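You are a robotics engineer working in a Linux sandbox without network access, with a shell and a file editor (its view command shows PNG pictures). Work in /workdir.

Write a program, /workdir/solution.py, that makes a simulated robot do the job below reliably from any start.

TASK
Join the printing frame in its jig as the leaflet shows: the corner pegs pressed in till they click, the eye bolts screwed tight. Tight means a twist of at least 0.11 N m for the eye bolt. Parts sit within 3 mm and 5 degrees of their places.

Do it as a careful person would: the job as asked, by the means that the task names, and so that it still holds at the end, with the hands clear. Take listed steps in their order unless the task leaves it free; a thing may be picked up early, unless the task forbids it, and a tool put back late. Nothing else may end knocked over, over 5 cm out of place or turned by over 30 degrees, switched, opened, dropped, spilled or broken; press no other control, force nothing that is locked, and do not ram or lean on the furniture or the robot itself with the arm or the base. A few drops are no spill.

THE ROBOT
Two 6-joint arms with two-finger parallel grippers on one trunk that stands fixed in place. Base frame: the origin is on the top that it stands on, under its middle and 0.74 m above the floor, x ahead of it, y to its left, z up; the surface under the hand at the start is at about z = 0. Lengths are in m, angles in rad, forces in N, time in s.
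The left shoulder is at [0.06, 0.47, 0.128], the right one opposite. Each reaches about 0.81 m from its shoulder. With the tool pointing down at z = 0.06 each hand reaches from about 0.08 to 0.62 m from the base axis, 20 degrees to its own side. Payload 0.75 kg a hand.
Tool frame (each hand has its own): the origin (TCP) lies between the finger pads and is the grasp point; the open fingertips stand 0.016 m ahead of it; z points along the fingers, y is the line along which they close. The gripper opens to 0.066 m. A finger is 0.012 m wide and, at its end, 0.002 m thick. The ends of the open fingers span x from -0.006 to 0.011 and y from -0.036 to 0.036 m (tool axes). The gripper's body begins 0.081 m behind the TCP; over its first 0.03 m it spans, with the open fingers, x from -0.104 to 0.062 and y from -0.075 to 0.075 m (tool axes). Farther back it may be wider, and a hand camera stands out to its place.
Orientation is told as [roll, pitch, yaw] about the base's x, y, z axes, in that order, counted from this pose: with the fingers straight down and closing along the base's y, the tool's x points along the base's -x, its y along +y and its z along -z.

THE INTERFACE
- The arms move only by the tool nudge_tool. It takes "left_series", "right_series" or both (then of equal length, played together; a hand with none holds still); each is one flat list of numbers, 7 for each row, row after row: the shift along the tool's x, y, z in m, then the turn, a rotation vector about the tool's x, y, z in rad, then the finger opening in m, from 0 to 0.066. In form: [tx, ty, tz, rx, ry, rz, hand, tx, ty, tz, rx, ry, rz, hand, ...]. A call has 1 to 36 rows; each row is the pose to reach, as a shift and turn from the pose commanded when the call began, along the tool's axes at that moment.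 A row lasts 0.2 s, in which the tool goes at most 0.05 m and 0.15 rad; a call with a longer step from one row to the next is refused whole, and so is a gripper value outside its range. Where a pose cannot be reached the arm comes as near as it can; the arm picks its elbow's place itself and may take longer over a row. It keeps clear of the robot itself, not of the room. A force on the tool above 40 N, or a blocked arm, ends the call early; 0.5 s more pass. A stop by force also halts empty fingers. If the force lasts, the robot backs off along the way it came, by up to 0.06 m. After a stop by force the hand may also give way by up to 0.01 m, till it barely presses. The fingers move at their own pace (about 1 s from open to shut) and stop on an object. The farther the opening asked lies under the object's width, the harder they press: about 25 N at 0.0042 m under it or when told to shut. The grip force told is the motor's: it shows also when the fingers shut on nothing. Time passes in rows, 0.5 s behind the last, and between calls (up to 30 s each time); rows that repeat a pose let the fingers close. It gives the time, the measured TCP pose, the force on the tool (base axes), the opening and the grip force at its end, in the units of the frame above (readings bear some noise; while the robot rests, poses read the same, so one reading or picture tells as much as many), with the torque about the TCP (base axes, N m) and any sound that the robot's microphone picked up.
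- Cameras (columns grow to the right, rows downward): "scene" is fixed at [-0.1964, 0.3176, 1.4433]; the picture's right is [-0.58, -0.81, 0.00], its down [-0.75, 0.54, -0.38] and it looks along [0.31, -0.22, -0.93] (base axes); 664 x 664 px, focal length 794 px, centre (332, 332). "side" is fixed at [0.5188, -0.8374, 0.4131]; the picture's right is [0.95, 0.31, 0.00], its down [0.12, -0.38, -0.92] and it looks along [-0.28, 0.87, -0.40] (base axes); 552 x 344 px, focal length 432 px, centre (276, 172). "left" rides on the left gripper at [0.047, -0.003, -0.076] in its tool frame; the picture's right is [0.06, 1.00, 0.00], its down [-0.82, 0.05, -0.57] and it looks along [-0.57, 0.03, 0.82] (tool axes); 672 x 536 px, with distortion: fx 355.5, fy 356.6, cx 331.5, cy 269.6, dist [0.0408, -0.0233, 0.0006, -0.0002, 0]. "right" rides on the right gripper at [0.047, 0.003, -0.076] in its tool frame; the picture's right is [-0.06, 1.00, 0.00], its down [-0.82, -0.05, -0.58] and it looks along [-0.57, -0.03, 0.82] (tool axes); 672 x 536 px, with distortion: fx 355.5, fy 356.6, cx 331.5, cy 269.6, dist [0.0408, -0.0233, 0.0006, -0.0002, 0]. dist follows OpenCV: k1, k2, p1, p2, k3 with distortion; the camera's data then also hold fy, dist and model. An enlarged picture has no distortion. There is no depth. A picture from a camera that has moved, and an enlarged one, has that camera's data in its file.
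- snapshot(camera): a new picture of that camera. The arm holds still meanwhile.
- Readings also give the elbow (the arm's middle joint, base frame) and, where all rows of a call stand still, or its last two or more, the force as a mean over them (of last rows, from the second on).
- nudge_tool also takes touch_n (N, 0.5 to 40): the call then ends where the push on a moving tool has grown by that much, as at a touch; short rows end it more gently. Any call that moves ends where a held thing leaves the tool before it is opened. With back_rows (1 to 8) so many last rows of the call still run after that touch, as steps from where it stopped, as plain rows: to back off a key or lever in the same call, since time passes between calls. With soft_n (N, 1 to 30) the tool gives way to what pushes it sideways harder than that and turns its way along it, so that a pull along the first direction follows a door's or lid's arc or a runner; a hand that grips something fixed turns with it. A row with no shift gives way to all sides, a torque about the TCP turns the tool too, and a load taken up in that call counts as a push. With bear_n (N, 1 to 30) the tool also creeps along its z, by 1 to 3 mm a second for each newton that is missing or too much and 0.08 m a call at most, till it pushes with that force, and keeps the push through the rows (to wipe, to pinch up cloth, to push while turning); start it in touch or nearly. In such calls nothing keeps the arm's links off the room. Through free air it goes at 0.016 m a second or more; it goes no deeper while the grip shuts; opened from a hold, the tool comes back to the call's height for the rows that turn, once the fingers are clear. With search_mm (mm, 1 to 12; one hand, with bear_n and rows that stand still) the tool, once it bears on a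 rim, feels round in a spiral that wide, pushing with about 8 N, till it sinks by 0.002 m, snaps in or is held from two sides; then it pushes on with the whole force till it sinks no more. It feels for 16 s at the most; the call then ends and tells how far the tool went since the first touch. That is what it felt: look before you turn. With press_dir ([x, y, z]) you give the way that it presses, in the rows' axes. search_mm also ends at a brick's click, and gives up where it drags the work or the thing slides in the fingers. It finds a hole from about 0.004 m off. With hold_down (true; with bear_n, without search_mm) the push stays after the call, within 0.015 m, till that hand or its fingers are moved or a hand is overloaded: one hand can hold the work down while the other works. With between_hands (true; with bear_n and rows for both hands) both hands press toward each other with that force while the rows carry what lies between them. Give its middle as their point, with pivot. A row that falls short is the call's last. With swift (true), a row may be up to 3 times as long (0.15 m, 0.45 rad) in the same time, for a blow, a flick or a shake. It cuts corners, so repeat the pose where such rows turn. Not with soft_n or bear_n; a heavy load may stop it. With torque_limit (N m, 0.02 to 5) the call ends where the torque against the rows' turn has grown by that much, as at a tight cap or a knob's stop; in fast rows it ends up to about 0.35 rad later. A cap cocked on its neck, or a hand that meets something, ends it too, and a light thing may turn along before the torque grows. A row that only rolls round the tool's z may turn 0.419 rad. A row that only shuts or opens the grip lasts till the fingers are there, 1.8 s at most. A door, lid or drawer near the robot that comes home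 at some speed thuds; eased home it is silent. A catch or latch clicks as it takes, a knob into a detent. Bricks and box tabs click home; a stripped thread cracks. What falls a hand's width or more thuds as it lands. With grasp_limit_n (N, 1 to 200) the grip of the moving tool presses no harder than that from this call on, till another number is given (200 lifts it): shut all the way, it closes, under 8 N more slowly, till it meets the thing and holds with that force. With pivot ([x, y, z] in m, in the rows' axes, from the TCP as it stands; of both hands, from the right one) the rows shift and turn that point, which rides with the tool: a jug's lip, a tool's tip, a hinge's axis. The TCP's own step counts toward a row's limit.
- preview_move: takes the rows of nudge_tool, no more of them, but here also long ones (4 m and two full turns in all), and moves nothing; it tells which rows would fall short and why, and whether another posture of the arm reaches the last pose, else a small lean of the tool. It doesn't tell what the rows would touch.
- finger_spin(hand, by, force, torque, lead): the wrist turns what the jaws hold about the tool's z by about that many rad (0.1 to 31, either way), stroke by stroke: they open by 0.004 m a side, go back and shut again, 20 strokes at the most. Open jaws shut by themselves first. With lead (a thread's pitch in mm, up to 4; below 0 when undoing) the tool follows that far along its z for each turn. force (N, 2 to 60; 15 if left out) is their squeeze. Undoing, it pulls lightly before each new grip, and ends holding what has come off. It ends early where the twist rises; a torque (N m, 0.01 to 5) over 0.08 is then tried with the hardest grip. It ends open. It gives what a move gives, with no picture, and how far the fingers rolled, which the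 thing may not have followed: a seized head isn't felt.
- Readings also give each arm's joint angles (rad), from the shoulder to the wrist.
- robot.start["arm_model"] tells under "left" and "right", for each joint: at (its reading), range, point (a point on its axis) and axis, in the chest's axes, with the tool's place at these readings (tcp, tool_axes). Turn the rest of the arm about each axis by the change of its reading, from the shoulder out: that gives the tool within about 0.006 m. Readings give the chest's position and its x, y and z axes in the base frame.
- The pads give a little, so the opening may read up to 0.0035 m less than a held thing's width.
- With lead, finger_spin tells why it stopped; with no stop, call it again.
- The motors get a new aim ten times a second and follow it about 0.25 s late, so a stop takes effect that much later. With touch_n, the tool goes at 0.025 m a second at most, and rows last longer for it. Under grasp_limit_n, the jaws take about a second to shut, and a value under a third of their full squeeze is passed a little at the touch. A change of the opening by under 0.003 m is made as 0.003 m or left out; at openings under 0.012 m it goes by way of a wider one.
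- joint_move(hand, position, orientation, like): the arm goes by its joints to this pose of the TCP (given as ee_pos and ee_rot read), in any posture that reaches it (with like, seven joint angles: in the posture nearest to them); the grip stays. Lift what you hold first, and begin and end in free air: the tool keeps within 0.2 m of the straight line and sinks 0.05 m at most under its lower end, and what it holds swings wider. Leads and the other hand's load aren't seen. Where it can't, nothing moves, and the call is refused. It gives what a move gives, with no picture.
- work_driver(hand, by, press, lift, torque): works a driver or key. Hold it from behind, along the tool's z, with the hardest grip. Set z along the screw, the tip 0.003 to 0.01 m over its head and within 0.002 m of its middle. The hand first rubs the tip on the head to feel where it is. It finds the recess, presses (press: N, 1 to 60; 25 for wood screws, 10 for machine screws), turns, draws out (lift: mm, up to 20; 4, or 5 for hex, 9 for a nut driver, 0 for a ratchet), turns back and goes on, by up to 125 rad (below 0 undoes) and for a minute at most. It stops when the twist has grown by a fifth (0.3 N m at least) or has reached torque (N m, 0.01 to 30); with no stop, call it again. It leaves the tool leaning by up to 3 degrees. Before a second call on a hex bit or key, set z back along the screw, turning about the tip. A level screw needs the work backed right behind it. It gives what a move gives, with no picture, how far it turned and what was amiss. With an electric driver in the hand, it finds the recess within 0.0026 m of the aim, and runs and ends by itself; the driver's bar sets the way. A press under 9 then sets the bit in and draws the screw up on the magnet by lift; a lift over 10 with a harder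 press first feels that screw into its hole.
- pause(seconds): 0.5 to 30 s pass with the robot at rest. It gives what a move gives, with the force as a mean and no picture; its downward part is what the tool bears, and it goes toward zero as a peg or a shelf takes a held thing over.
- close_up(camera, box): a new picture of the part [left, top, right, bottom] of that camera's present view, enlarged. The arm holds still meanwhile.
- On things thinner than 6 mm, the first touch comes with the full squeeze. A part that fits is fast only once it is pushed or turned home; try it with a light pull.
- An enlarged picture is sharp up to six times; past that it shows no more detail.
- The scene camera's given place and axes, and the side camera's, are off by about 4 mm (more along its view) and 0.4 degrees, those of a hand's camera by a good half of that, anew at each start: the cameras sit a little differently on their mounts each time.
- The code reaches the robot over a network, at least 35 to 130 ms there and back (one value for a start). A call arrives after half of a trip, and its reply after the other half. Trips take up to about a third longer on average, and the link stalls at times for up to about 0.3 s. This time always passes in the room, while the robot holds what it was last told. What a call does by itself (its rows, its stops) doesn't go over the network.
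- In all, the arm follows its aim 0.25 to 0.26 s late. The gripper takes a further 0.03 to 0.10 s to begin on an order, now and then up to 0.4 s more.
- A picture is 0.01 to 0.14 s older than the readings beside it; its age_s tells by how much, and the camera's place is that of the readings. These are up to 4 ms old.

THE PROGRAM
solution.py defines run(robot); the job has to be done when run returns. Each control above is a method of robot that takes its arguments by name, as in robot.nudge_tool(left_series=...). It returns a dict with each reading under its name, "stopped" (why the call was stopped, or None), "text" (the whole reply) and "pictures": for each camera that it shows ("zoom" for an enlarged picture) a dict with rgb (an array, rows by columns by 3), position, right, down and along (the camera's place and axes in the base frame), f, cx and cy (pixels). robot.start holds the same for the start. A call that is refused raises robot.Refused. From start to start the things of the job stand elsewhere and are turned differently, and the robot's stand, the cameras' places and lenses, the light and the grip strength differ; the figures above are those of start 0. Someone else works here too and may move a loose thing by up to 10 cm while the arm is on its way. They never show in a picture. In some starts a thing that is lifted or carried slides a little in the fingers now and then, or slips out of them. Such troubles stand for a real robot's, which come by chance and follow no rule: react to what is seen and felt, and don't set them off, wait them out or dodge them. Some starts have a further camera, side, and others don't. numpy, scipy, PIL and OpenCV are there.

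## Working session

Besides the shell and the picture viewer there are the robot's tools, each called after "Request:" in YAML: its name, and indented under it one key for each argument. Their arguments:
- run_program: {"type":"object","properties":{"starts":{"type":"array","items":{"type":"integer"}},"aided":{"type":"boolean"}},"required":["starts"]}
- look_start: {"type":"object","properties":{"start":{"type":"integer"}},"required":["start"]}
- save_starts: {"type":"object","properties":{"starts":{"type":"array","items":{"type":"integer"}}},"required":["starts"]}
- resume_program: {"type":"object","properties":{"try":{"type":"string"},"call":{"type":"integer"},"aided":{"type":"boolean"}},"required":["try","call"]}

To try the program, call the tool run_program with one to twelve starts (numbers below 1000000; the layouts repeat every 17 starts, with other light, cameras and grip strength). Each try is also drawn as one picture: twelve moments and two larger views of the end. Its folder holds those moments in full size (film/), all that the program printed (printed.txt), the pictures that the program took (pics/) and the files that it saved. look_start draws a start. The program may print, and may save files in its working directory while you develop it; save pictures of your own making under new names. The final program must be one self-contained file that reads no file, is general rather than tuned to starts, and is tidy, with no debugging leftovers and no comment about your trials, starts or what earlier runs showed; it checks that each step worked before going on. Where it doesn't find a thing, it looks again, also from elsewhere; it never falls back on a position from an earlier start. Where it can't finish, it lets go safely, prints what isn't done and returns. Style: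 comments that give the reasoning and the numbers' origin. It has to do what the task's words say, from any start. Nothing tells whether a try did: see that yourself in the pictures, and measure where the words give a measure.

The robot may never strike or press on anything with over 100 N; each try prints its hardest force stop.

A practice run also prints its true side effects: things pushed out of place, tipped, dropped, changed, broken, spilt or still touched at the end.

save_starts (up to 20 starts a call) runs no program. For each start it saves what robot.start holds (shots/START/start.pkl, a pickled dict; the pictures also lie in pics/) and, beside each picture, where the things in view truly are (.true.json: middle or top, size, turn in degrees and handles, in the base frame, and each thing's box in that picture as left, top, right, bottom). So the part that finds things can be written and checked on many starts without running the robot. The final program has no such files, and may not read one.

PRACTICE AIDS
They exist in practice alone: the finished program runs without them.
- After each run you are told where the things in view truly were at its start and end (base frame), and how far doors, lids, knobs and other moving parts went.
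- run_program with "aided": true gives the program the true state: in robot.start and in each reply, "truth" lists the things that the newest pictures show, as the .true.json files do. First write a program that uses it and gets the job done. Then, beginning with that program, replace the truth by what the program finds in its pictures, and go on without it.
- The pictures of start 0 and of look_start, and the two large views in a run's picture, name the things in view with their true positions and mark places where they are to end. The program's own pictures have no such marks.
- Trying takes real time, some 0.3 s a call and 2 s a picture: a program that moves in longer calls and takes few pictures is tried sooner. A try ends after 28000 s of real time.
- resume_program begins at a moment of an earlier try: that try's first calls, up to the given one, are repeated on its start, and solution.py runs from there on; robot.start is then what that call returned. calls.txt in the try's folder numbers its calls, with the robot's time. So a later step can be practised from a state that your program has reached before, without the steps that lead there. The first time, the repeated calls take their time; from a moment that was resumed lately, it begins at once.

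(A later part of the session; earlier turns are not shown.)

```bash
cd /workdir/dev; cat parts/h_arm.py parts/i_look.py
```

```text
# ---------------------------------------------------------------- moving an arm

OPEN = 0.066
HOVER = 0.045  # the hand stops this far above a thing or a place, to look
STIFFNESS = np.array([300, 260, 200, 150, 130, 40])  # N m/rad, from the joints' give under a push
FOLDED = np.array([0, -0.25, 1.85, 0, 1.55, 0])  # the hand 0.28 m out and 0.2 m up, pointing down


def above(T, height=HOVER):
    return shift(Z * height) @ T


def way_out(H):
    """The steepest direction in which the fingers slide along what lies between them."""
    return unit(Z - H[:3, 1] * H[2, 1])


class TrueChain:
    """The arm as it really stands in the room: the nominal chain with 18 small errors.

    These are six joint offsets, the stretch of two links, the shift and tilt of its base and of
    its fingertips. SPREAD is how large each may be; together they leave some 0.2 mm unexplained.
    """
    SPREAD = np.array([15, 7, 5, 45, 35, 45, 4, 4, 10, 10, 1.5, 5, 7, 1.2, 0.3, 1.2, 3, 3]) / 1000

    def __init__(self, chain, errors):
        self.errors, self.chain = errors, copy.copy(chain)
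        self.chain.upper, self.chain.fore = chain.upper * (1 + errors[6]), chain.fore * (1 + errors[7])
        self.base = nudged(shift(chain.shoulder), np.r_[errors[8:13], 0]) @ shift(-chain.shoulder)
        self.tip = nudged(TIP, np.r_[errors[13:], 0])

    def hand(self, q):
        return self.base @ self.chain.tool(q + self.errors[:6]) @ self.tip

    def solve(self, T):
        q = self.chain.solve(inv(self.base) @ T @ inv(self.tip))
        return None if q is None else wrap(q - self.errors[:6])


@functools.lru_cache
def hand_balls(opening):
    """Points on the fingers and balls round the gripper, its two cameras and the wrist."""
    fingers = [(x * (0.005 + 0.36 * d), way * (opening / 2 + y), -d, 0)
               for d in (0, 0.006, 0.012, 0.019, 0.027, 0.04, 0.06) for y in (0.1 * d, 0.002 + 0.45 * d)
               for x in (-1, 0, 1) for way in (1, -1)]
    body = [(0, y, -0.112, 0.03) for y in (-0.055, 0, 0.055)]
    body += [(0.045, 0, -0.108, 0.022), (-0.05, 0, -0.13, 0.03), (-0.09, 0, -0.132, 0.031),
             (0, 0, -0.16, 0.045), (0, 0, -0.215, 0.045)]
    return np.array(fingers + body)


def moved_balls(T, balls):
    return np.c_[carry(T, balls[:, :3]), balls[:, 3]]


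class Arm:
    """Joint angles q are as read; poses are the fingertips' true ones in the room."""

    def __init__(self, robot, side):
        start = robot.start
        self.robot, self.side, self.room = robot, side, None
        self.chain = Chain(start["arm_model"][side], np.array(start["chest position"]))
        self.true = TrueChain(self.chain, 0 * TrueChain.SPREAD)
        self.doubt = np.diag(TrueChain.SPREAD ** 2)
        self.inward = -np.sign(self.chain.shoulder[1])
        self.held, self.in_hand, self.held_width = None, np.eye(4), 0.0
        self.note(start)
        self.aim, self.trim, self.opening = self.q, np.zeros((2, 6)), OPEN
        self.width_bias = self.read("width") - OPEN
        view = View.of(start["pictures"][side])
        view.T = self.told_mount = inv(self.chain.tool(self.q)) @ view.T
        # The camera sits some millimetres off its told place; the fingers in its picture show where.
        fingers = fit_edges(Fingers(OPEN), TIP, [view], [0.003] * 3 + [0.004] * 3,
                            (0.01, 0.006, 0.003, 0.0015, 0.001, 0.0006))[0]
        self.mount = inv(fingers) @ view.T

    # ---- readings

    def note(self, reply):
        self.reply = reply
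        T = pose(Rotation.from_euler("xyz", self.read("ee_rot")).as_matrix() @ DOWN, self.read("ee_pos"))
        coarse = self.chain.joints(self.read("joint angles"))
        fine = self.chain.solve(T, coarse)  # the pose is read more finely than the angles
        self.q = coarse if fine is None or np.abs(fine - coarse).max() > 0.2 else fine
        return reply

    def read(self, name):
        return np.array(self.reply[f"{self.side}_{name}"])

    @property
    def hand(self):
        return self.true.hand(self.q)

    @property
    def width(self):
        return max(0.0, float(self.read("width") - self.width_bias))

    @property
    def borne(self):
        """Whether something bears the hand; in free air the force reads up to 4 N."""
        return self.read("force")[2] > 7

    def balls(self, q, opening=None):
        """Balls that cover the hand and the arm."""
        _, joints, _ = self.chain.frames(q)
        links = np.vstack([np.linspace(joints[1], joints[2], 5)[3:], np.linspace(joints[2], joints[3], 6)])
        return np.vstack([moved_balls(self.true.hand(q), hand_balls(round(max(self.opening, self.width) if opening is None else opening, 3))),
                          np.c_[carry(self.true.base, links), np.full(len(links), 0.045)]])

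    # ---- looking

    def look(self):
        """A picture from this hand. The ground in it shows where the hand truly is."""
        view = View.of(self.robot.snapshot(camera=self.side)["pictures"][self.side])
        q = self.chain.solve(view.T @ inv(self.told_mount), self.q)
        self.q = self.q if q is None else q
        view.T = self.hand @ self.mount
        view.hide([carry(self.hand, b) for b in Fingers(self.width).bodies()], 2)
        held = [carry(self.hand @ self.in_hand, self.held.shape.corners)] if self.held else []
        # The errors drift a little with posture and load.
        self.doubt += np.diag(np.minimum(TrueChain.SPREAD / 50, 0.0004) ** 2)
        J = self.sensitivity()
        slack = 3 * np.sqrt(np.diag(J @ self.doubt @ J.T) @ (1, 1, 1, 0.02, 0.02, 0.02))
        for reach in (np.clip(slack, 0.005, 0.04), 0.02):
            bare = view.without(self.room.bodies() + held, 5)
            information = self.room.ground.locate(bare, reach)
            if information is not None:
                self.learn(bare.T, inv(information) + np.diag(np.repeat([0.0001, 0.0007], 3) ** 2))
                break
        view.T = self.hand @ self.mount
        return view

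    def sensitivity(self):
        """How the camera's pose changes with each of the arm's errors."""
        chains = [TrueChain(self.chain, self.true.errors + step) for step in np.eye(len(self.doubt)) * 1e-5]
        return np.array([gap(self.hand @ self.mount, c.hand(self.q) @ self.mount) for c in chains]).T / 1e-5

    def learn(self, camera, noise):
        """Correct the arm's errors by one sighting of its camera (an iterated Kalman step)."""
        before = self.true.errors
        for _ in range(3):
            J = self.sensitivity()
            gain = self.doubt @ J.T @ inv(J @ self.doubt @ J.T + noise)
            miss = gap(self.hand @ self.mount, camera) + J @ (self.true.errors - before)
            self.true = TrueChain(self.chain, before + gain @ miss)
        self.doubt -= gain @ J @ self.doubt

    # ---- moving

    def lead(self, q, way):
        """How far the aims must lie beyond q: by the sag under gravity and, for a joint that is to
        move (way 1 or -1), by its friction's dead band. Both were read off slow moves to and fro;
        the trim learns what differs on the day."""
        _, joints, _ = self.chain.frames(q)
        out, fore = norm((joints[3] - joints[1])[:2]), norm((joints[3] - joints[2])[:2])
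        sag = np.array([0, -0.037 * out, -0.035 * fore, 0, 0, 0])
        band = np.array([0.0022, 0.005 + 0.017 * out, 0.0065, 0.0025, 0.0025, 0.002])
        return sag + self.trim[0] + way * (band + self.trim[1])

    def call(self, control, aim, options):
        try:
            self.note(control(**options))
        except self.robot.Refused as refusal:
            raise Setback(f"the {self.side} arm refuses a move: {refusal}") from None
        self.aim = aim
        if self.reply["stopped"] or "bear_n" in options:  # then the robot has moved its own aim
            self.aim = self.q + self.lead(self.q, 0)
        if self.held and self.width < max(0.0012, self.held_width - 0.005):
            raise Setback(f"a {self.held.kind} has slipped from the fingers")
        return self.reply

    def rows(self, aims):
        """Rows count from the pose last commanded, which is self.aim's."""
        steps = [inv(self.chain.tool(self.aim)) @ self.chain.tool(aim) for aim in aims]
        return {f"{self.side}_series": np.ravel([(*T[:3, 3], *rotvec(T), self.opening) for T in steps]).tolist()}

    def send(self, aims, **options):
        return self.call(self.robot.nudge_tool, aims[-1], self.rows(aims) | options)

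    def reach(self, T):
        q = self.true.solve(T)
        if q is None or self.chain.margin(q) < 0.02 or np.abs(q - self.q).max() > 4.5:
            raise Setback(f"the {self.side} arm can't reach there")
        return q

    def follow(self, path):
        """Go through joint angles in free air. Rows end a millimetre or two off their aim."""
        if np.abs(self.aim - self.q - self.lead(self.q, 0)).max() > 0.04:
            self.rise(0)  # something has held the arm back from its last aim
        aims = [q + self.lead(q, 0) for q in path]
        for k in range(0, len(aims), 36):
            self.send(aims[k:k + 36])
            self.unhindered()

    def unhindered(self):
        if self.reply["stopped"]:
            raise Setback(f"the {self.side} arm was stopped: {self.reply['stopped']}")

    def step(self, T, free=True, push=0.0):
        """A short move by the joints, which repeats to 0.5 mm. A joint that is nearly right is
        aimed at the middle of its dead band, where it rests. Misses in free air teach the trim.

        To push down at T (N), each joint is aimed on by as much as it will give under that load.
        """
        goal = self.reach(T)
        tool, joints, axes = self.chain.frames(goal)
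        goal -= push * np.cross(axes, tool[:3, 3] - joints)[:, 2] / STIFFNESS
        way = np.sign(goal - self.q) * (np.abs(goal - self.q) > (0.0008, 0.0012, 0.0015, 0.002, 0.002, 0.002))
        aim = goal + self.lead(goal, way)
        tool = self.chain.tool(aim)
        self.call(self.robot.joint_move, aim, dict(
            hand=self.side, position=tool[:3, 3].tolist(), like=np.insert(aim * self.chain.sign, 2, 0).tolist(),
            orientation=Rotation.from_matrix(tool[:3, :3] @ DOWN).as_euler("xyz").tolist()))
        if free:
            self.unhindered()
            way *= not self.borne
            self.trim += np.clip(goal - self.q, -0.008, 0.008) * np.array([0.3 * way ** 2, 0.07 * way])

    def settle(self, T, within=0.0004):
        """Step to T until the readings agree. Sideways errors count most."""
        for _ in range(7):
            self.step(T)
            if self.borne or norm(gap(self.hand, T) * (1, 1, 0.4, 0.02, 0.02, 0.08)) < within:
                break

    def grip(self, opening, **options):
        self.opening = float(np.clip(opening, 0, OPEN))
        self.send([self.aim] * 2, **options)
        return self.width

    def hold(self, thing, in_hand):
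        self.held, self.in_hand, self.held_width = thing, in_hand, self.width

    def sweep(self, goal, lift=0.0, pull=0.0):
        """Joint angles on the way to goal, eased, and raised and drawn in along the middle."""
        t = np.linspace(0, 1, 41)[:, None]
        bulge = lift * np.array([0, -1, 0, 0, 1, 0]) + pull * np.array([0, -1, 1.1, 0, -0.1, 0])
        path = self.q + (goal - self.q) * t * t * (3 - 2 * t) + bulge * (1 - (2 * t - 1) ** 4)
        tools = [self.chain.tool(q) for q in path]
        steps = np.array([gap(a, b) for a, b in zip(tools, tools[1:])])
        # At the fastest, a row goes 0.036 m or 0.11 rad, well within the limits.
        rows = np.r_[0, np.cumsum(np.max([norm(steps[:, :3], axis=1) / 0.036, norm(steps[:, 3:], axis=1) / 0.11,
                                          np.abs(np.diff(path, axis=0)).max(1) / 0.15], 0))]
        pace = np.convolve(np.ones(int(rows[-1]) + 1), np.ones(4))
        at = np.cumsum(pace) / pace.sum() * rows[-1]
        return np.array([np.interp(at, rows, column) for column in path.T]).T

    def sweep_balls(self, path):
        """For each point of the path, the balls of the arm and of what it holds."""
        load = self.held.shape.balls if self.held else np.zeros((0, 4))
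        return np.array([np.vstack([self.balls(q), moved_balls(self.true.hand(q) @ self.in_hand, load)])
                         for q in path])

    def route(self, goal):
        """The lowest path to those joint angles that keeps 15 mm from everything, less near its
        ends; failing that, one that keeps 5 mm."""
        ways = sorted(itertools.product((0.02, 0.06, 0.12, 0.2, 0.35), (0, 0.15, -0.15, 0.35, -0.35, 0.6)),
                      key=lambda way: 4 * way[0] + abs(way[1]))
        tight = min(0, self.room.clearance(self.sweep_balls([self.q])[0]) - 0.001)
        for margin, (lift, pull) in itertools.product((0.015, 0.005), ways):
            path = np.vstack([self.q, self.sweep(goal, lift, pull)])
            balls = self.sweep_balls([path[-1], *path, *(path[1:] + path[:-1]) / 2])
            ahead, behind = (norm(balls[..., :3] - end[:, :3], axis=-1) for end in balls[:2])
            balls[..., 3] += np.minimum(margin, np.minimum(ahead / 8, tight + behind / 8))
            if self.chain.margin(path) > 0.02 and self.room.clearance(balls.reshape(-1, 4)) > 0:
                return path[1:]
        raise Setback(f"the {self.side} arm finds no clear way")

    def travel(self, T):
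        goal = self.true.solve(T)
        if goal is None:
            raise Setback(f"the {self.side} arm can't reach there")
        self.follow(self.route(goal))
        self.step(T)

    def ease(self, T):
        """How much leeway the joints have at the pose T; below 0 it can't be used.

        A straight elbow (0.2 rad) and a straight wrist can't be steered finely.
        """
        q = self.true.solve(T)
        return -1.0 if q is None else min(self.chain.margin(q) - 0.08, q[2] - 0.45, q[4] - 0.3)

    def permits(self, T):
        """The robot keeps a hand off its own stand by a margin of up to 4 cm, so there it is asked."""
        q = self.true.solve(T)
        balls = self.balls(q)
        if min((thing.distance(balls[:, :3]) - balls[:, 3]).min() for thing in self.room.stands) > 0.04:
            return True
        return "no clear posture" not in self.robot.preview_move(**self.rows([q]))["text"]

    def fold(self, waist=0.0):
        """Draw the hand up and in, then swing it; at 0 it is out of the other arm's reach."""
        for angle in (self.q[0], waist):
            if np.abs(self.q - np.r_[angle, FOLDED[1:]]).max() > 0.1:
                self.follow(self.sweep(np.r_[angle, FOLDED[1:]], 0.05 * (angle != waist)))

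    def lower(self, T, pace=0.003, firm=12, way=Z):
        """Go straight down to T in steps, or until something holds the hand up: the more it lags,
        the less than firm (N) it takes to tell that. Gives how far short it has stayed."""
        short = way @ (self.hand - T)[:3, 3]
        for aimed in np.linspace(short, 0, 2 + int(max(short, 0) / pace))[1:]:
            self.step(shift(way * aimed) @ T, free=False)
            short = way @ (self.hand - T)[:3, 3]
            if self.read("force")[2] > max(2.5, firm - 3000 * (short - aimed)):
                break
        return short

    def push(self, T, force):
        """Push down from where the hand has got to; gives how far above T it is then."""
        self.step(above(T, self.hand[2, 3] - T[2, 3]), False, force)
        return self.hand[2, 3] - T[2, 3]

    def feel(self, force, width):
        """Bear down and feel round for a hole (width in mm). That may end with the hand pushing
        sideways, so that it would jump on opening: it is relaxed afterwards."""
        down = -Z @ self.chain.tool(self.aim)[:3, :3]
        self.send([self.aim] * 3, bear_n=force, press_dir=down.tolist(), search_mm=width)
        self.rise(0)

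    def rise(self, by):
        self.step(shift(Z * by) @ self.hand, free=False)


# ---------------------------------------------------------------- looking about

def upright(spot, yaw, tilt=0.0, lean=0.0):
    """A hand's pose. At yaw 0 its camera is toward the robot; tilt lowers the camera's side."""
    return pose(turn(Z * yaw) @ DOWN @ turn(-Y * tilt) @ turn(X * lean), spot)


class Lookout:
    """Keeps track of the things, with the scene camera and both hands."""

    def __init__(self, robot):
        self.robot, self.whole = robot, View.of(robot.start["pictures"]["scene"])
        self.arms = [Arm(robot, side) for side in ("left", "right")]
        self.room = Room([arm.chain.shoulder for arm in self.arms])
        for arm in self.arms:
            arm.room = self.room
            arm.rise(0)  # from here on its aim is known

    def use(self, arm):
        """Only one arm is over the work at a time."""
        for other in self.arms:
            if other is not arm:
                other.fold()

    def scene(self, box, margin):
        """A part of the scene camera's view, enlarged, with the arms and that margin blanked out."""
        view = View.of(self.robot.close_up(camera="scene", box=box.tolist())["pictures"]["zoom"])
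        view.T[:3, 3] = self.whole.eye
        for arm in self.arms:
            balls = arm.balls(arm.q)
            view.hide([ball[:3] + circle(10) * (1.1 * ball[3] + margin) for ball in balls if ball[3]])
            view.hide([carry(arm.hand, body) for body in Fingers(arm.width).bodies()],
                      int(margin * view.scale(arm.hand[:3, 3])))
        return view

    def scene_of(self, thing):
        """A box of 112 pixels is enlarged six times, which is as far as it stays sharp."""
        size = self.whole.hidden.shape[::-1]
        half = max(56, (thing.shape.radius + 0.02) * self.whole.scale(thing.middle))
        centre = np.clip(self.whole.project(thing.middle), half, np.subtract(size, half))
        return self.scene(np.r_[centre - half, centre + half], 0.0015)

    def views(self, arm, thing):
        """The thing as the hand's camera and the scene camera see it; each mends the other's
        poor sense of depth."""
        return [self.room.sight(view, thing) for view in (arm.look(), self.scene_of(thing))]

    def survey(self):
        """A plan of the whole bench at 0.6 mm a pixel, from nine enlarged pictures.

        Meanwhile the arms swing back behind the bench's edge, inward since a wall may be near.
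        """
        for arm in self.arms:
            arm.fold(2.7 * arm.inward)
            arm.follow(arm.sweep(np.array([2.7 * arm.inward, 0.2, 1.3, 0, 1.6, 0])))
        plan = plan_view(self.whole.eye, (-0.06, -0.8), (0.8, 0.86), 0.0006)
        size = np.tile(self.whole.hidden.shape[::-1], 2)
        for corner in itertools.product((0, 0.328, 0.655), repeat=2):
            paste(plan, self.scene(np.r_[corner, np.add(corner, 0.345)] * size, 0.022))
        for arm in self.arms:
            arm.fold()
        return plan

    def hover(self, spot, distance):
        """Point a hand at a spot from that distance, each time from another side; gives its arm."""
        choices = []
        for arm, yaw, tilt in itertools.product(self.arms, rad(range(0, 360, 60)), (0, -0.35, -0.7)):
            H = upright(spot, yaw, tilt) @ shift(-Z * distance)
            if arm.ease(H) > 0 and self.room.clearance(arm.balls(arm.true.solve(H), OPEN)) > 0.012:
                choices.append((self.room.tries(H) - tilt - min(arm.ease(H), 0.3), arm, H))
        for _, arm, H in sorted(choices, key=lambda choice: choice[0]):
            if arm.permits(H):
                self.room.tried.append(H)
                self.use(arm)
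                arm.opening = OPEN
                arm.travel(H)
                return arm
        raise Setback("no hand can get near enough to look")

    def recount(self, lost):
        """Find the things anew, since one has moved; lost has the spots where one was last.
        Until a peg is in, even the bars in the jig may have been knocked out of place."""
        plan, room = self.survey(), self.room
        pinned = any(thing.mounted for thing in room.of_kind("peg"))
        for thing in [thing for thing in room.things if not (thing.mounted and pinned)]:
            view = room.sight(plan, thing)
            T, merit, sighted = thing.shape.fit(thing.T, [view], thing.shape.slack(False))
            if sighted > 0.5 and (merit < 0.75 * min(1, thing.merit)
                                  or norm(carry(T, thing.shape.middle) - thing.middle) > 0.003):
                room.things.remove(thing)
                lost = lost + [thing.middle]
        room.spot(plan)
        self.search(lost)

    def search(self, lost):
        """Look with the hands for what the scene camera doesn't show: twice where a thing was
        last, then round the jig's corners and the other things that may hide it."""
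        room = self.room
        corners = carry(room.jig.T, box_corners((-0.1, -0.07, 0), (0.1, 0.07, 0))[::2])
        for spot in [*lost, *lost, *corners, *(t.middle for t in room.things if t.kind not in SMALL and not t.mounted)]:
            if room.lacking():
                with contextlib.suppress(Setback):
                    view = self.hover(spot * (1, 1, 0), 0.14).look()
                    plan = plan_view(view.eye, spot[:2] - 0.2, spot[:2] + 0.2, 0.0006)
                    paste(plan, view)
                    room.spot(plan)

    def calibrate(self, arm):
        """A few looks at the ground with the wrist set differently tell an arm's errors apart."""
        self.use(arm)
        waist = heading(self.room.jig.middle - arm.chain.shoulder)
        for out, swing_by, yaw, tilt in ((0.36, 0, 0, 0), (0.3, 0.3, 1.4, -0.5), (0.45, 0.2, -0.6, 0.3)):
            angle = waist + swing_by * arm.inward
            spot = arm.chain.shoulder * (1, 1, 0) + turn(Z * angle) @ (out, 0, 0.1)
            arm.travel(upright(spot, angle + yaw * arm.inward, tilt))
            arm.look()
```

```bash
cd /workdir/dev; cat parts/j_plan.py parts/k_handle.py
```

```text
# ---------------------------------------------------------------- planning a move

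SWUNG = 0.45  # at this angle to the fingers a held bolt's tip shows past its collar
Hold = collections.namedtuple("Hold", "cost arm grasp width opening goal release")


def tilt_of(T):
    return between(T[:3, 2], -Z)


def swing_angle(in_hand):
    """How far a held bolt points away from the fingers' line, about their closing line."""
    return np.arctan2(-in_hand[0, 2], -in_hand[2, 2])


def swung(in_hand, angle=SWUNG):
    """The held bolt turned to that angle about the two spots that the fingers pinch."""
    in_hand = in_hand @ flat(0, 0, EyeBolt.HEAD, np.pi * (in_hand[1, 0] < 0))
    return in_hand @ pose(turn(X * (angle - swing_angle(in_hand)))) @ shift(-Z * EyeBolt.HEAD)


class Planner:
    """Chooses the arm, the grasp and, where no one grasp serves at both ends, a stopover.

    A grasp is the hand's pose in the thing's axes. The wrist can't lie flat on the bench, so a
    peg or bolt is stood up by taking it with the hand tilted one way and tilting it the other.
    """

    def __init__(self, room, arms, thing):
        self.room, self.arms, self.thing, self.shape = room, arms, thing, thing.shape

    def grasps(self, T):
        """(cost, grasp, width) for the thing resting at T."""
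        if self.thing.kind not in SMALL:
            axes, face = self.shape.faces[self.shape.quarter(T)]
            _, half, top = face.corners.max(0)
            for along, depth, yaw, tilt in itertools.product((0, 0.02, -0.02, 0.04, -0.04), (0.015, 0.009),
                                                             (0, np.pi), (0, 0.25, -0.25, 0.5, -0.5)):
                yield (12 * abs(along) + 60 * (0.015 - depth),
                       axes @ upright((along, 0, top - depth), yaw, tilt), 2 * half)
            return
        floor = max(carry(T, self.shape.corners)[:, 2].min(), self.room.ground.height(carry(T, self.shape.corners)).min())
        turns = rad(range(0, 360, 30 if abs(T[2, 2]) > 0.9 else 180))
        for (along, askew, width, cost), yaw, tilt in itertools.product(self.shape.SITES, turns, self.shape.TILTS):
            H = upright(carry(T, Z * along), heading(T[:3, 2]) + askew + yaw, tilt)
            if width == EyeBolt.EYE and abs(H[:3, 1] @ T[:3, 1]) > 0.25:
                continue  # the fingers would tip the eye over
            # The fingertips pass its axis as far as their lower corner allows, or just barely.
            depth = (H[2, 3] - floor - 0.0018 - 0.005 * abs(np.sin(tilt))) / np.cos(tilt)
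            yield cost, inv(T) @ H @ shift(Z * min(depth, 0.002 if askew > 1 else 0.005)), width
            if depth > 0.003 and abs(tilt) < 0.4:
                yield cost + 1, inv(T) @ H @ shift(Z * 0.001), width

    def final_grasp(self, hold, goal):
        """A bolt that is to stand will be swung in line with the fingers. For that they must hold
        the rim of its eye squarely, 3 mm from their ends or more; else None."""
        if self.thing.kind != "bolt" or goal[2, 2] < 0.9 or hold.arm.held:
            return hold.grasp
        eye = carry(inv(hold.grasp), Z * self.shape.HEAD)
        if abs(hold.grasp[2, 1]) < 0.05 and norm(eye + 0.005 * Z) < 0.002:
            return inv(swung(inv(hold.grasp)))

    def strain(self, arm, H):
        """How awkward a pose of the hand is; infinite where it can't be had."""
        ease = min(arm.ease(H), arm.ease(above(H))) if tilt_of(H) < 1.08 else -1
        return np.inf if ease < 0 else tilt_of(H) ** 2 + 1.5 * max(0, 0.3 - ease)

    def opening(self, hold, T, gaps):
        """The widest opening that has room at T, of those that leave these gaps a side; or None.
        The room is shared out between the fingers' inner and outer sides."""
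        low, high = (hold.arm.true.solve(at @ hold.grasp) for at in (T, above(T)))
        for spare in gaps:
            opening = hold.width + 2 * spare
            balls = np.vstack([hold.arm.balls(low, opening), hold.arm.balls(low, opening + spare - 0.002),
                               hold.arm.balls(high, opening) + (0, 0, 0, 0.004)])
            if self.room.clearance(balls, [self.thing]) > 0.001:
                return opening if hold.arm.permits(T @ hold.grasp) else None

    def takes(self, T, choices):
        """Those of the holds in choices that can take the thing at T, with their openings."""
        for hold in choices:
            cost = hold.cost + self.strain(hold.arm, T @ hold.grasp)
            opening = cost < np.inf and self.opening(hold, T, (0.007, 0.004, 0.002))
            if opening:
                cost += 0.004 / (opening - hold.width) + 0.7 * self.room.tries(T @ hold.grasp)
                yield hold._replace(cost=cost, opening=opening)

    def leaves(self, goals, choices):
        """Those that can leave it at one of the goals, each with the goal that suits it best."""
        for hold in choices:
            grasp = self.final_grasp(hold, goals[0])
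            costs = [] if grasp is None else [self.strain(hold.arm, goal @ grasp) for goal in goals]
            for k in np.argsort(costs)[:np.isfinite(costs).sum()]:
                release = self.opening(hold._replace(grasp=grasp), goals[k], (0.005, 0.003))
                if release:
                    yield hold._replace(cost=hold.cost + costs[k] + 0.5 * norm(gap(hold.grasp, grasp)[3:]),
                                        goal=goals[k], release=release)
                    break

    def holds(self, T):
        return [Hold(cost, arm, grasp, width, 0, None, 0)
                for cost, grasp, width in self.grasps(T) for arm in self.arms]

    def direct(self, goals):
        """The best hold that takes the thing to one of the goals, or None."""
        if self.thing.kind == "bolt" and self.thing.askew:
            return None  # its eye can't be gripped truly enough
        holds = self.takes(self.thing.T, self.holds(self.thing.T))
        return min(self.leaves(goals, holds), key=lambda hold: hold.cost, default=None)

    def vacant(self, T):
        """Whether the thing would lie flat at T, and apart from the others."""
        balls = moved_balls(T, self.shape.balls)
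        outside = self.room.ground.board_distance(balls[:, :3])
        # Only a bar may stop over on the jig, in the lane between the long bars' places.
        lane = np.abs(carry(inv(self.room.jig.T), balls[:, :3])[:, 1]).max() < 0.04
        if outside.min() < 0.015 and not (lane and outside.max() < 0.01 and self.thing.kind not in SMALL):
            return False
        return self.room.clearance(balls, [self.thing, self.room.jig], floor=-1) > 0.015

    def stopover(self, firsts, resting, goals=None):
        """The best of the holds in firsts that lays the thing down, turned like resting, on a
        spot from which it could be taken on to one of the goals; or None."""
        level = self.shape.at_rest()
        legs = [(list(firsts), resting)]
        if goals is not None:
            legs.append((list(self.leaves(goals, self.holds(level))), level))
        grid = ground_grid((0.07, self.room.low[1] + 0.1), (0.5, self.room.high[1] - 0.1), 0.02)
        spots = np.array([flat(x, y, self.room.ground.height((x, y, 0)), 0) for x, y, _ in grid.reshape(-1, 3)])
        spots = np.concatenate([spots @ flat(0, 0, 0, yaw) for yaw in rad(range(0, 360, 15))])
        # A quick first ranking: the wrist is at ease 0.25 to 0.53 m from the shoulder.
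        rank = 0.3 * norm(spots[:, :3, 3] - self.thing.middle, axis=1)
        for holds, T in legs:
            costs = [np.full(len(spots), np.inf)]
            for hold in holds:
                wrist = (spots @ (T @ hold.grasp @ (0, 0, -0.22, 1)))[:, :3] - hold.arm.chain.shoulder
                excess = np.maximum(np.abs(norm(wrist, axis=1) - 0.39) - 0.14, 0)
                costs.append(np.where(excess < 0.06, hold.cost + tilt_of(T @ hold.grasp) ** 2 + 8 * excess, np.inf))
            rank += np.min(costs, 0)
        found = []
        ranked = spots[np.argsort(rank)[:np.isfinite(rank).sum()]]
        for spot in itertools.islice((spot for spot in ranked if self.vacant(spot @ level)), 400):
            onward = [min((h.cost for h in self.takes(spot @ T, holds)), default=np.inf) for holds, T in legs[1:]]
            if sum(onward) < np.inf:
                best = sorted(self.leaves([spot @ resting], legs[0][0]), key=lambda hold: hold.cost)[:1]
                found += [hold._replace(cost=hold.cost + sum(onward)) for hold in best]
            if len(found) == 4:
                break
        return min(found, key=lambda hold: hold.cost, default=None)

    def resting(self, T):
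        """How a thing taken at T is laid down at the origin, heading along x. A bar on its side
        tips back at 41 degrees, so it is leant over by 52."""
        if self.thing.kind not in SMALL:
            quarter = self.shape.quarter(T)
            return self.shape.grounded(turn(X * (quarter * np.pi / 2 - np.sign(quarter) * 0.9)))
        if self.thing.kind == "peg":
            return self.shape.at_rest() @ flat(0, 0, 0, np.arctan2(T[2, 0], T[2, 1]))
        return self.shape.grounded(turn(-Z * heading(T[:3, 2])) @ T[:3, :3])

    def drag(self):
        """For a thing that no grasp has room for: an arm, the pose of its shut fingers on the thing
        (in a bolt's eye), and the shift that draws it into the open; or None."""
        thing, room, points = self.thing, self.room, self.thing.points
        spot = carry(thing.T, Z * self.shape.HEAD) if thing.kind in SMALL else thing.middle
        spot[2] += {"bolt": 0, "peg": 0.008}.get(thing.kind, 0.012)

        def blocked(steps):
            return (room.relief(points + steps[:, None], room.fixed) > points[:, 2] + 0.003).mean()

        choices = []
        for way in circle(12) * 0.035:
            cost = (100 * blocked(np.outer((0.2, 0.5, 1), way)) + 20 * blocked(way + circle(8) * 0.02)
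                    + 3 * norm(spot + way - room.jig.middle))
            for arm, yaw, tilt in itertools.product(self.arms, rad(range(0, 360, 30)), (0, 0.35, -0.35)):
                path = [upright(spot + way * share, yaw, tilt) for share in (0, 0.5, 1)]
                strain = max(self.strain(arm, H) for H in path)
                if strain < np.inf and room.clearance(np.vstack([arm.balls(arm.true.solve(H), 0) for H in path]),
                                                      [thing]) > 0.001:
                    choices.append((cost + strain + room.tries(path[-1]), arm, path[0], way))
        for _, arm, H, way in sorted(choices, key=lambda choice: choice[0]):
            if arm.permits(H) and arm.permits(shift(way) @ H):
                return arm, H, way

    def by_stopover(self, goals):
        T = self.thing.T
        return self.stopover(self.takes(T, self.holds(T)), self.resting(T), goals)


# ---------------------------------------------------------------- handling a thing

class Handler(Lookout):
    def examine(self, arm, thing):
        """Look at a thing that rests, and correct its pose. Earlier pictures of it count as well
        if they agree, on a pose in which it touches something."""
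        shape, room = thing.shape, self.room
        views = [view for view in self.views(arm, thing) if shape.in_sight(thing.T, view) > 0.2]
        T, merit, _ = shape.refit(thing.T, views) if views else (None, 0, 0)
        if merit < (0.66 if thing.kind == "bolt" else 0.8):
            room.things.remove(thing)
            if thing.merit < 1:
                room.refuted.append(thing)
            raise Setback(f"a {thing.kind} isn't where it was")
        if thing.views and norm(carry(T, shape.middle) - thing.middle) < 0.02:
            joint, worth, _ = shape.refit(T, views + thing.views)
            if worth > 0.8 * min(merit, thing.merit) and abs(room.clearance(moved_balls(joint, shape.balls), [thing])) < 0.0035:
                T, merit, views = joint, worth, views + thing.views
        thing.T, thing.merit, thing.views = T, merit, views[:2] + views[2:][-1:]
        if thing.kind in SMALL and not thing.askew:
            # Its distance from the camera is the least sure; on level ground that is known.
            head, under = carry(T, Z * shape.HEAD), room.relief(thing.points)
            lack, ray = under.max() + shape.HEAD_HEIGHT - head[2], views[0].eye - head
            if np.ptp(under) == 0 and abs(lack) < 0.005:
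                thing.T = shift(ray * lack / ray[2]) @ T

    def drag(self, thing):
        """Draw a thing into the open under the shut fingers, pressing with a few newtons."""
        choice = Planner(self.room, self.arms, thing).drag()
        if choice is None:
            raise Setback(f"there is no way to move a {thing.kind}")
        arm, H, way = choice
        self.room.tried.append(shift(way) @ H)
        self.use(arm)
        arm.opening = 0.0
        arm.travel(above(H))
        arm.look()
        arm.settle(above(H, 0.015), 0.001)
        H = above(H, -0.003)
        short = arm.lower(H, firm=7)
        self.room.things.remove(thing)
        for share in np.linspace(0.15, 1, 7):
            arm.step(shift(way * share) @ above(H, short), False, 4 * (short > 0.001))
            if norm(arm.read("force")) > 15:
                break
        raise Setback(f"a {thing.kind} had to be drawn into the open")

    def take(self, thing, plan):
        """Pick the thing up by the hold that plan() chooses, and lift it."""
        if thing.askew or thing.merit < 0.85:
            self.examine(self.hover(thing.middle, 0.07), thing)
        for _ in range(4):
            hold, before = plan(), thing.T
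            if hold is None:
                self.examine(self.hover(thing.middle, 0.06), thing)
                hold, before = plan() or self.drag(thing), thing.T
            arm = hold.arm
            self.use(arm)
            arm.opening = hold.opening
            arm.travel(above(thing.T @ hold.grasp))
            self.examine(arm, thing)
            if thing.kind == "peg":  # its roll means nothing, so the grasp keeps the old one
                thing.T = pose(swing(before[:3, 2], thing.T[:3, 2]) @ before[:3, :3], thing.T[:3, 3])
            if np.abs(gap(before @ hold.grasp, thing.T @ hold.grasp) / np.repeat([0.003, 0.15], 3)).max() < 1:
                break
        else:
            raise Setback(f"a {thing.kind} won't lie still")
        H = thing.T @ hold.grasp
        if thing.kind in SMALL:  # keep the planned tilt, which has room
            H[:3, :3] = turn(Z * gap(before, thing.T)[5]) @ (before @ hold.grasp)[:3, :3]
        self.room.tried.append(H)
        thing.views, way = [], way_out(H)
        arm.step(shift(way * 0.025) @ H)
        arm.settle(shift(way * 0.019) @ H, 0.001)
        if arm.lower(shift(way * 0.003) @ H, 0.006, way=way) > 0.004:
            raise Setback(f"something is in the way beside a {thing.kind}")
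        arm.settle(H)
        if arm.borne:  # the fingertips stand on the ground: ease off, so that they can slide
            arm.rise(0.0003)
        width = arm.grip(0)
        # Fingers aimed at a shank may meet the head or the collar instead, which does as well.
        if not hold.width - 0.0035 < width < max(hold.width + 0.0035, 0.018):
            arm.grip(hold.opening)
            raise Setback(f"the fingers missed a {thing.kind}")
        arm.hold(thing, inv(arm.hand) @ thing.T)
        arm.in_hand[1, 3] -= (arm.in_hand @ hold.grasp)[1, 3]  # the fingers centre it
        self.room.things.remove(thing)
        arm.rise(0.012)
        arm.step(above(H))
        return hold

    def check_hold(self, arm, *guesses):
        """See how the held thing sits now: it may have slid down or tipped between the fingers,
        or be at one of the guessed poses. Gives the views."""
        thing, shape = arm.held, arm.held.shape
        thing.T = arm.hand @ arm.in_hand
        views = self.views(arm, thing)
        H, fits = arm.hand, []
        axes, lever = H[:3, :3].T, thing.middle - H[:3, 3]
        basis = np.block([[axes, 0 * axes], [np.cross(axes, lever), axes]]).T * shape.GRIPPED
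        for tip, drop in itertools.product((0, 0.07, -0.07, 0.15, -0.15, 0.25, -0.25), (0, 0.004, 0.008)):
            start = above(H, -drop) @ pose(turn(Y * tip * (1 + (thing.kind in SMALL)))) @ arm.in_hand
            fits.append(shape.fit_held(start, views, basis))
            if fits[0][1] > (0.95 if thing.kind == "peg" else 1.4):
                break
        fits += [shape.fit_held(T, views, basis) for T in guesses]
        for _ in range(2):
            fits = [shape.fit_held(T, views, basis) for T in shape.likenesses(best_of(fits)[0])]
        thing.T, thing.merit, _ = best_of(fits)
        arm.in_hand = inv(H) @ thing.T
        return views

    def bring(self, hold, goals):
        """Carry the held thing over its goal, the right way up even if it has tipped in the hand;
        another of the goals may then suit better. Gives the hold as it is in the end, and the views."""
        arm, planner = hold.arm, Planner(self.room, self.arms, hold.arm.held)
        for _ in range(3):
            arm.travel(above(hold.goal @ inv(arm.in_hand)))
            views = self.check_hold(arm)
            hold = hold._replace(grasp=inv(arm.in_hand))
            if between(arm.held.T[:3, 2], hold.goal[:3, 2]) < 0.08 and arm.ease(hold.goal @ hold.grasp) > -0.05:
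                return hold, views
            hold = next(planner.leaves(goals, [hold]), None)
            if hold is None:
                break
        raise Setback(f"a {arm.held.kind} has tipped in the fingers")

    def insert(self, arm, goal):
        """Lower a held peg or bolt into its hole; gives whether it went in far enough to stand.

        A peg that is caught on the rim feels round for the hole, and again for the lower bar's,
        which draws the two into line. A bolt would only tip in the fingers, so it is set lightly.
        A hand that sinks and yet strays by over 6 mm shows that the peg has tipped, too.
        """
        H, depth, peg = goal @ inv(arm.in_hand), arm.held.shape.ENTRY, arm.held.kind == "peg"
        arm.step(above(H, depth + 0.007))
        arm.settle(above(H, depth + 0.003), 0.0006)
        short, strayed = arm.lower(H, firm=12 if peg else 8), False
        for _ in range(4):
            if peg and short > 0.0015 and not strayed:
                arm.feel(6, 4)
                short, strayed = gap(H, arm.hand)[2], norm(gap(H, arm.hand)[:2]) > 0.0062
        if short < depth - 0.004 and not strayed:
            return True
        # It may have slid down in the fingers instead, and a bolt that has bitten mustn't be pulled.
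        self.check_hold(arm, goal)
        if arm.held.merit > 0.8 and norm(gap(goal, arm.held.T)[:5] * (1, 1, 1, 0.03, 0.03)) < 0.0035:
            return True
        arm.rise(depth - short + 0.008)
        return False

    def seat_bar(self, arm, goal):
        """Lower a bar between the jig's stops, which leave it a millimetre all round.

        Where one end catches, the bar tips in the fingers; it is then eased toward its low end,
        and the caught end is tried to either side. Pressed down, it comes level by itself.
        """
        R, place = (goal @ inv(arm.in_hand))[:3, :3], goal

        def hand_at(T):
            return pose(T[:3, :3] @ goal[:3, :3].T @ R, (T @ inv(arm.in_hand))[:3, 3])

        arm.step(above(hand_at(goal), STOP - BOARD + 0.008))
        arm.settle(above(hand_at(goal), STOP - BOARD + 0.003), 0.0006)
        for aside in np.array([0, 1, -1, 2, -2, 0, 1, -1, 3, -3, 0]) * 0.0008:
            left = arm.lower(above(hand_at(place), -0.001))
            self.check_hold(arm, goal)
            slope = arm.held.T[2, 0]
            if arm.held.T[2, 3] - goal[2, 3] < 0.003 and abs(slope) < 0.025:
                return
            high = np.sign(slope) * (abs(slope) > 0.025)  # which end is up
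            place = goal @ flat(-0.0012 * high, aside / (1 + abs(high)), 0, high * aside / 0.18)
            arm.step(above(hand_at(place), left + 0.003), free=False)
        raise Setback(f"a {arm.held.kind} won't go into the jig")

    def let_go(self, arm, opening):
        thing, arm.held = arm.held, None
        thing.T = arm.hand @ arm.in_hand
        self.room.things.append(thing)
        arm.grip(max(opening, arm.width + 0.006))
        H = arm.hand
        for height in (0.008, 0.02, HOVER):
            arm.step(shift(way_out(H) * height) @ H, free=False)

    def lay_down(self, hold, check=True):
        arm, thing = hold.arm, hold.arm.held
        H = hold.goal @ hold.grasp
        arm.travel(above(H))
        arm.step(above(H, 0.02))
        arm.lower(H, 0.004, 10)
        self.let_go(arm, hold.release)
        thing.T = hold.goal
        if check:
            self.examine(arm, thing)

    def fetch(self, thing, goals):
        """Take the thing by a hold that serves at one of the goals, after stopovers if need be."""
        planner = Planner(self.room, self.arms, thing)
        for _ in range(4):
            hold = self.take(thing, lambda: planner.direct(goals) or planner.by_stopover(goals))
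            if any(hold.goal is goal for goal in goals):
                return hold
            self.lay_down(hold)
        raise Setback(f"a {thing.kind} can't be brought to its place")

    def put_aside(self, arm):
        """Get the hand up and clear; what it still holds is laid down, as level as can be."""
        thing, arm.held = arm.held, None
        arm.rise(0)
        if thing and arm.grip(0) < 0.0015:
            thing = None
        if not thing and arm.width > arm.opening + 0.002:  # it has shut on something else
            arm.grip(arm.width + 0.008)
        for _ in range(6):
            if (arm.hand[2, 3] < 0.08 or arm.borne) and arm.ease(above(arm.hand, 0.015)) > -0.07:
                arm.rise(0.015)
        if thing:
            arm.hold(thing, arm.in_hand)
            self.check_hold(arm)
            along = 2 if thing.kind in SMALL else 0
            T = min((upright((0, 0, 0), 0, tilt) @ arm.in_hand for tilt in np.linspace(-0.6, 0.5, 23)),
                    key=lambda T: abs(T[2, along]))
            T = thing.shape.grounded(turn(-Z * heading(T[:3, along])) @ T[:3, :3])
            lowest = min(0, (T @ inv(arm.in_hand))[2, 3] - 0.005)
            hold = Hold(0, arm, inv(arm.in_hand), arm.width + 0.002, 0, None, 0)
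            hold = Planner(self.room, self.arms, thing).stopover([hold], above(T, -lowest))
            if hold is None:
                raise Setback(f"there is no room to lay a {thing.kind} down")
            self.lay_down(hold, check=False)

    def recover(self):
        lost = [arm.hand[:3, 3] for arm in self.arms if arm.held]
        for arm in sorted(self.arms, key=lambda arm: arm.hand[2, 3]):
            self.put_aside(arm)
        self.recount(lost)

    def retire(self):
        """End with the hands empty, open and clear of everything."""
        for arm in sorted(self.arms, key=lambda arm: arm.hand[2, 3]):
            try:
                self.put_aside(arm)
                arm.fold()
            except Setback as setback:
                print(f"Setback: {setback}.")
```

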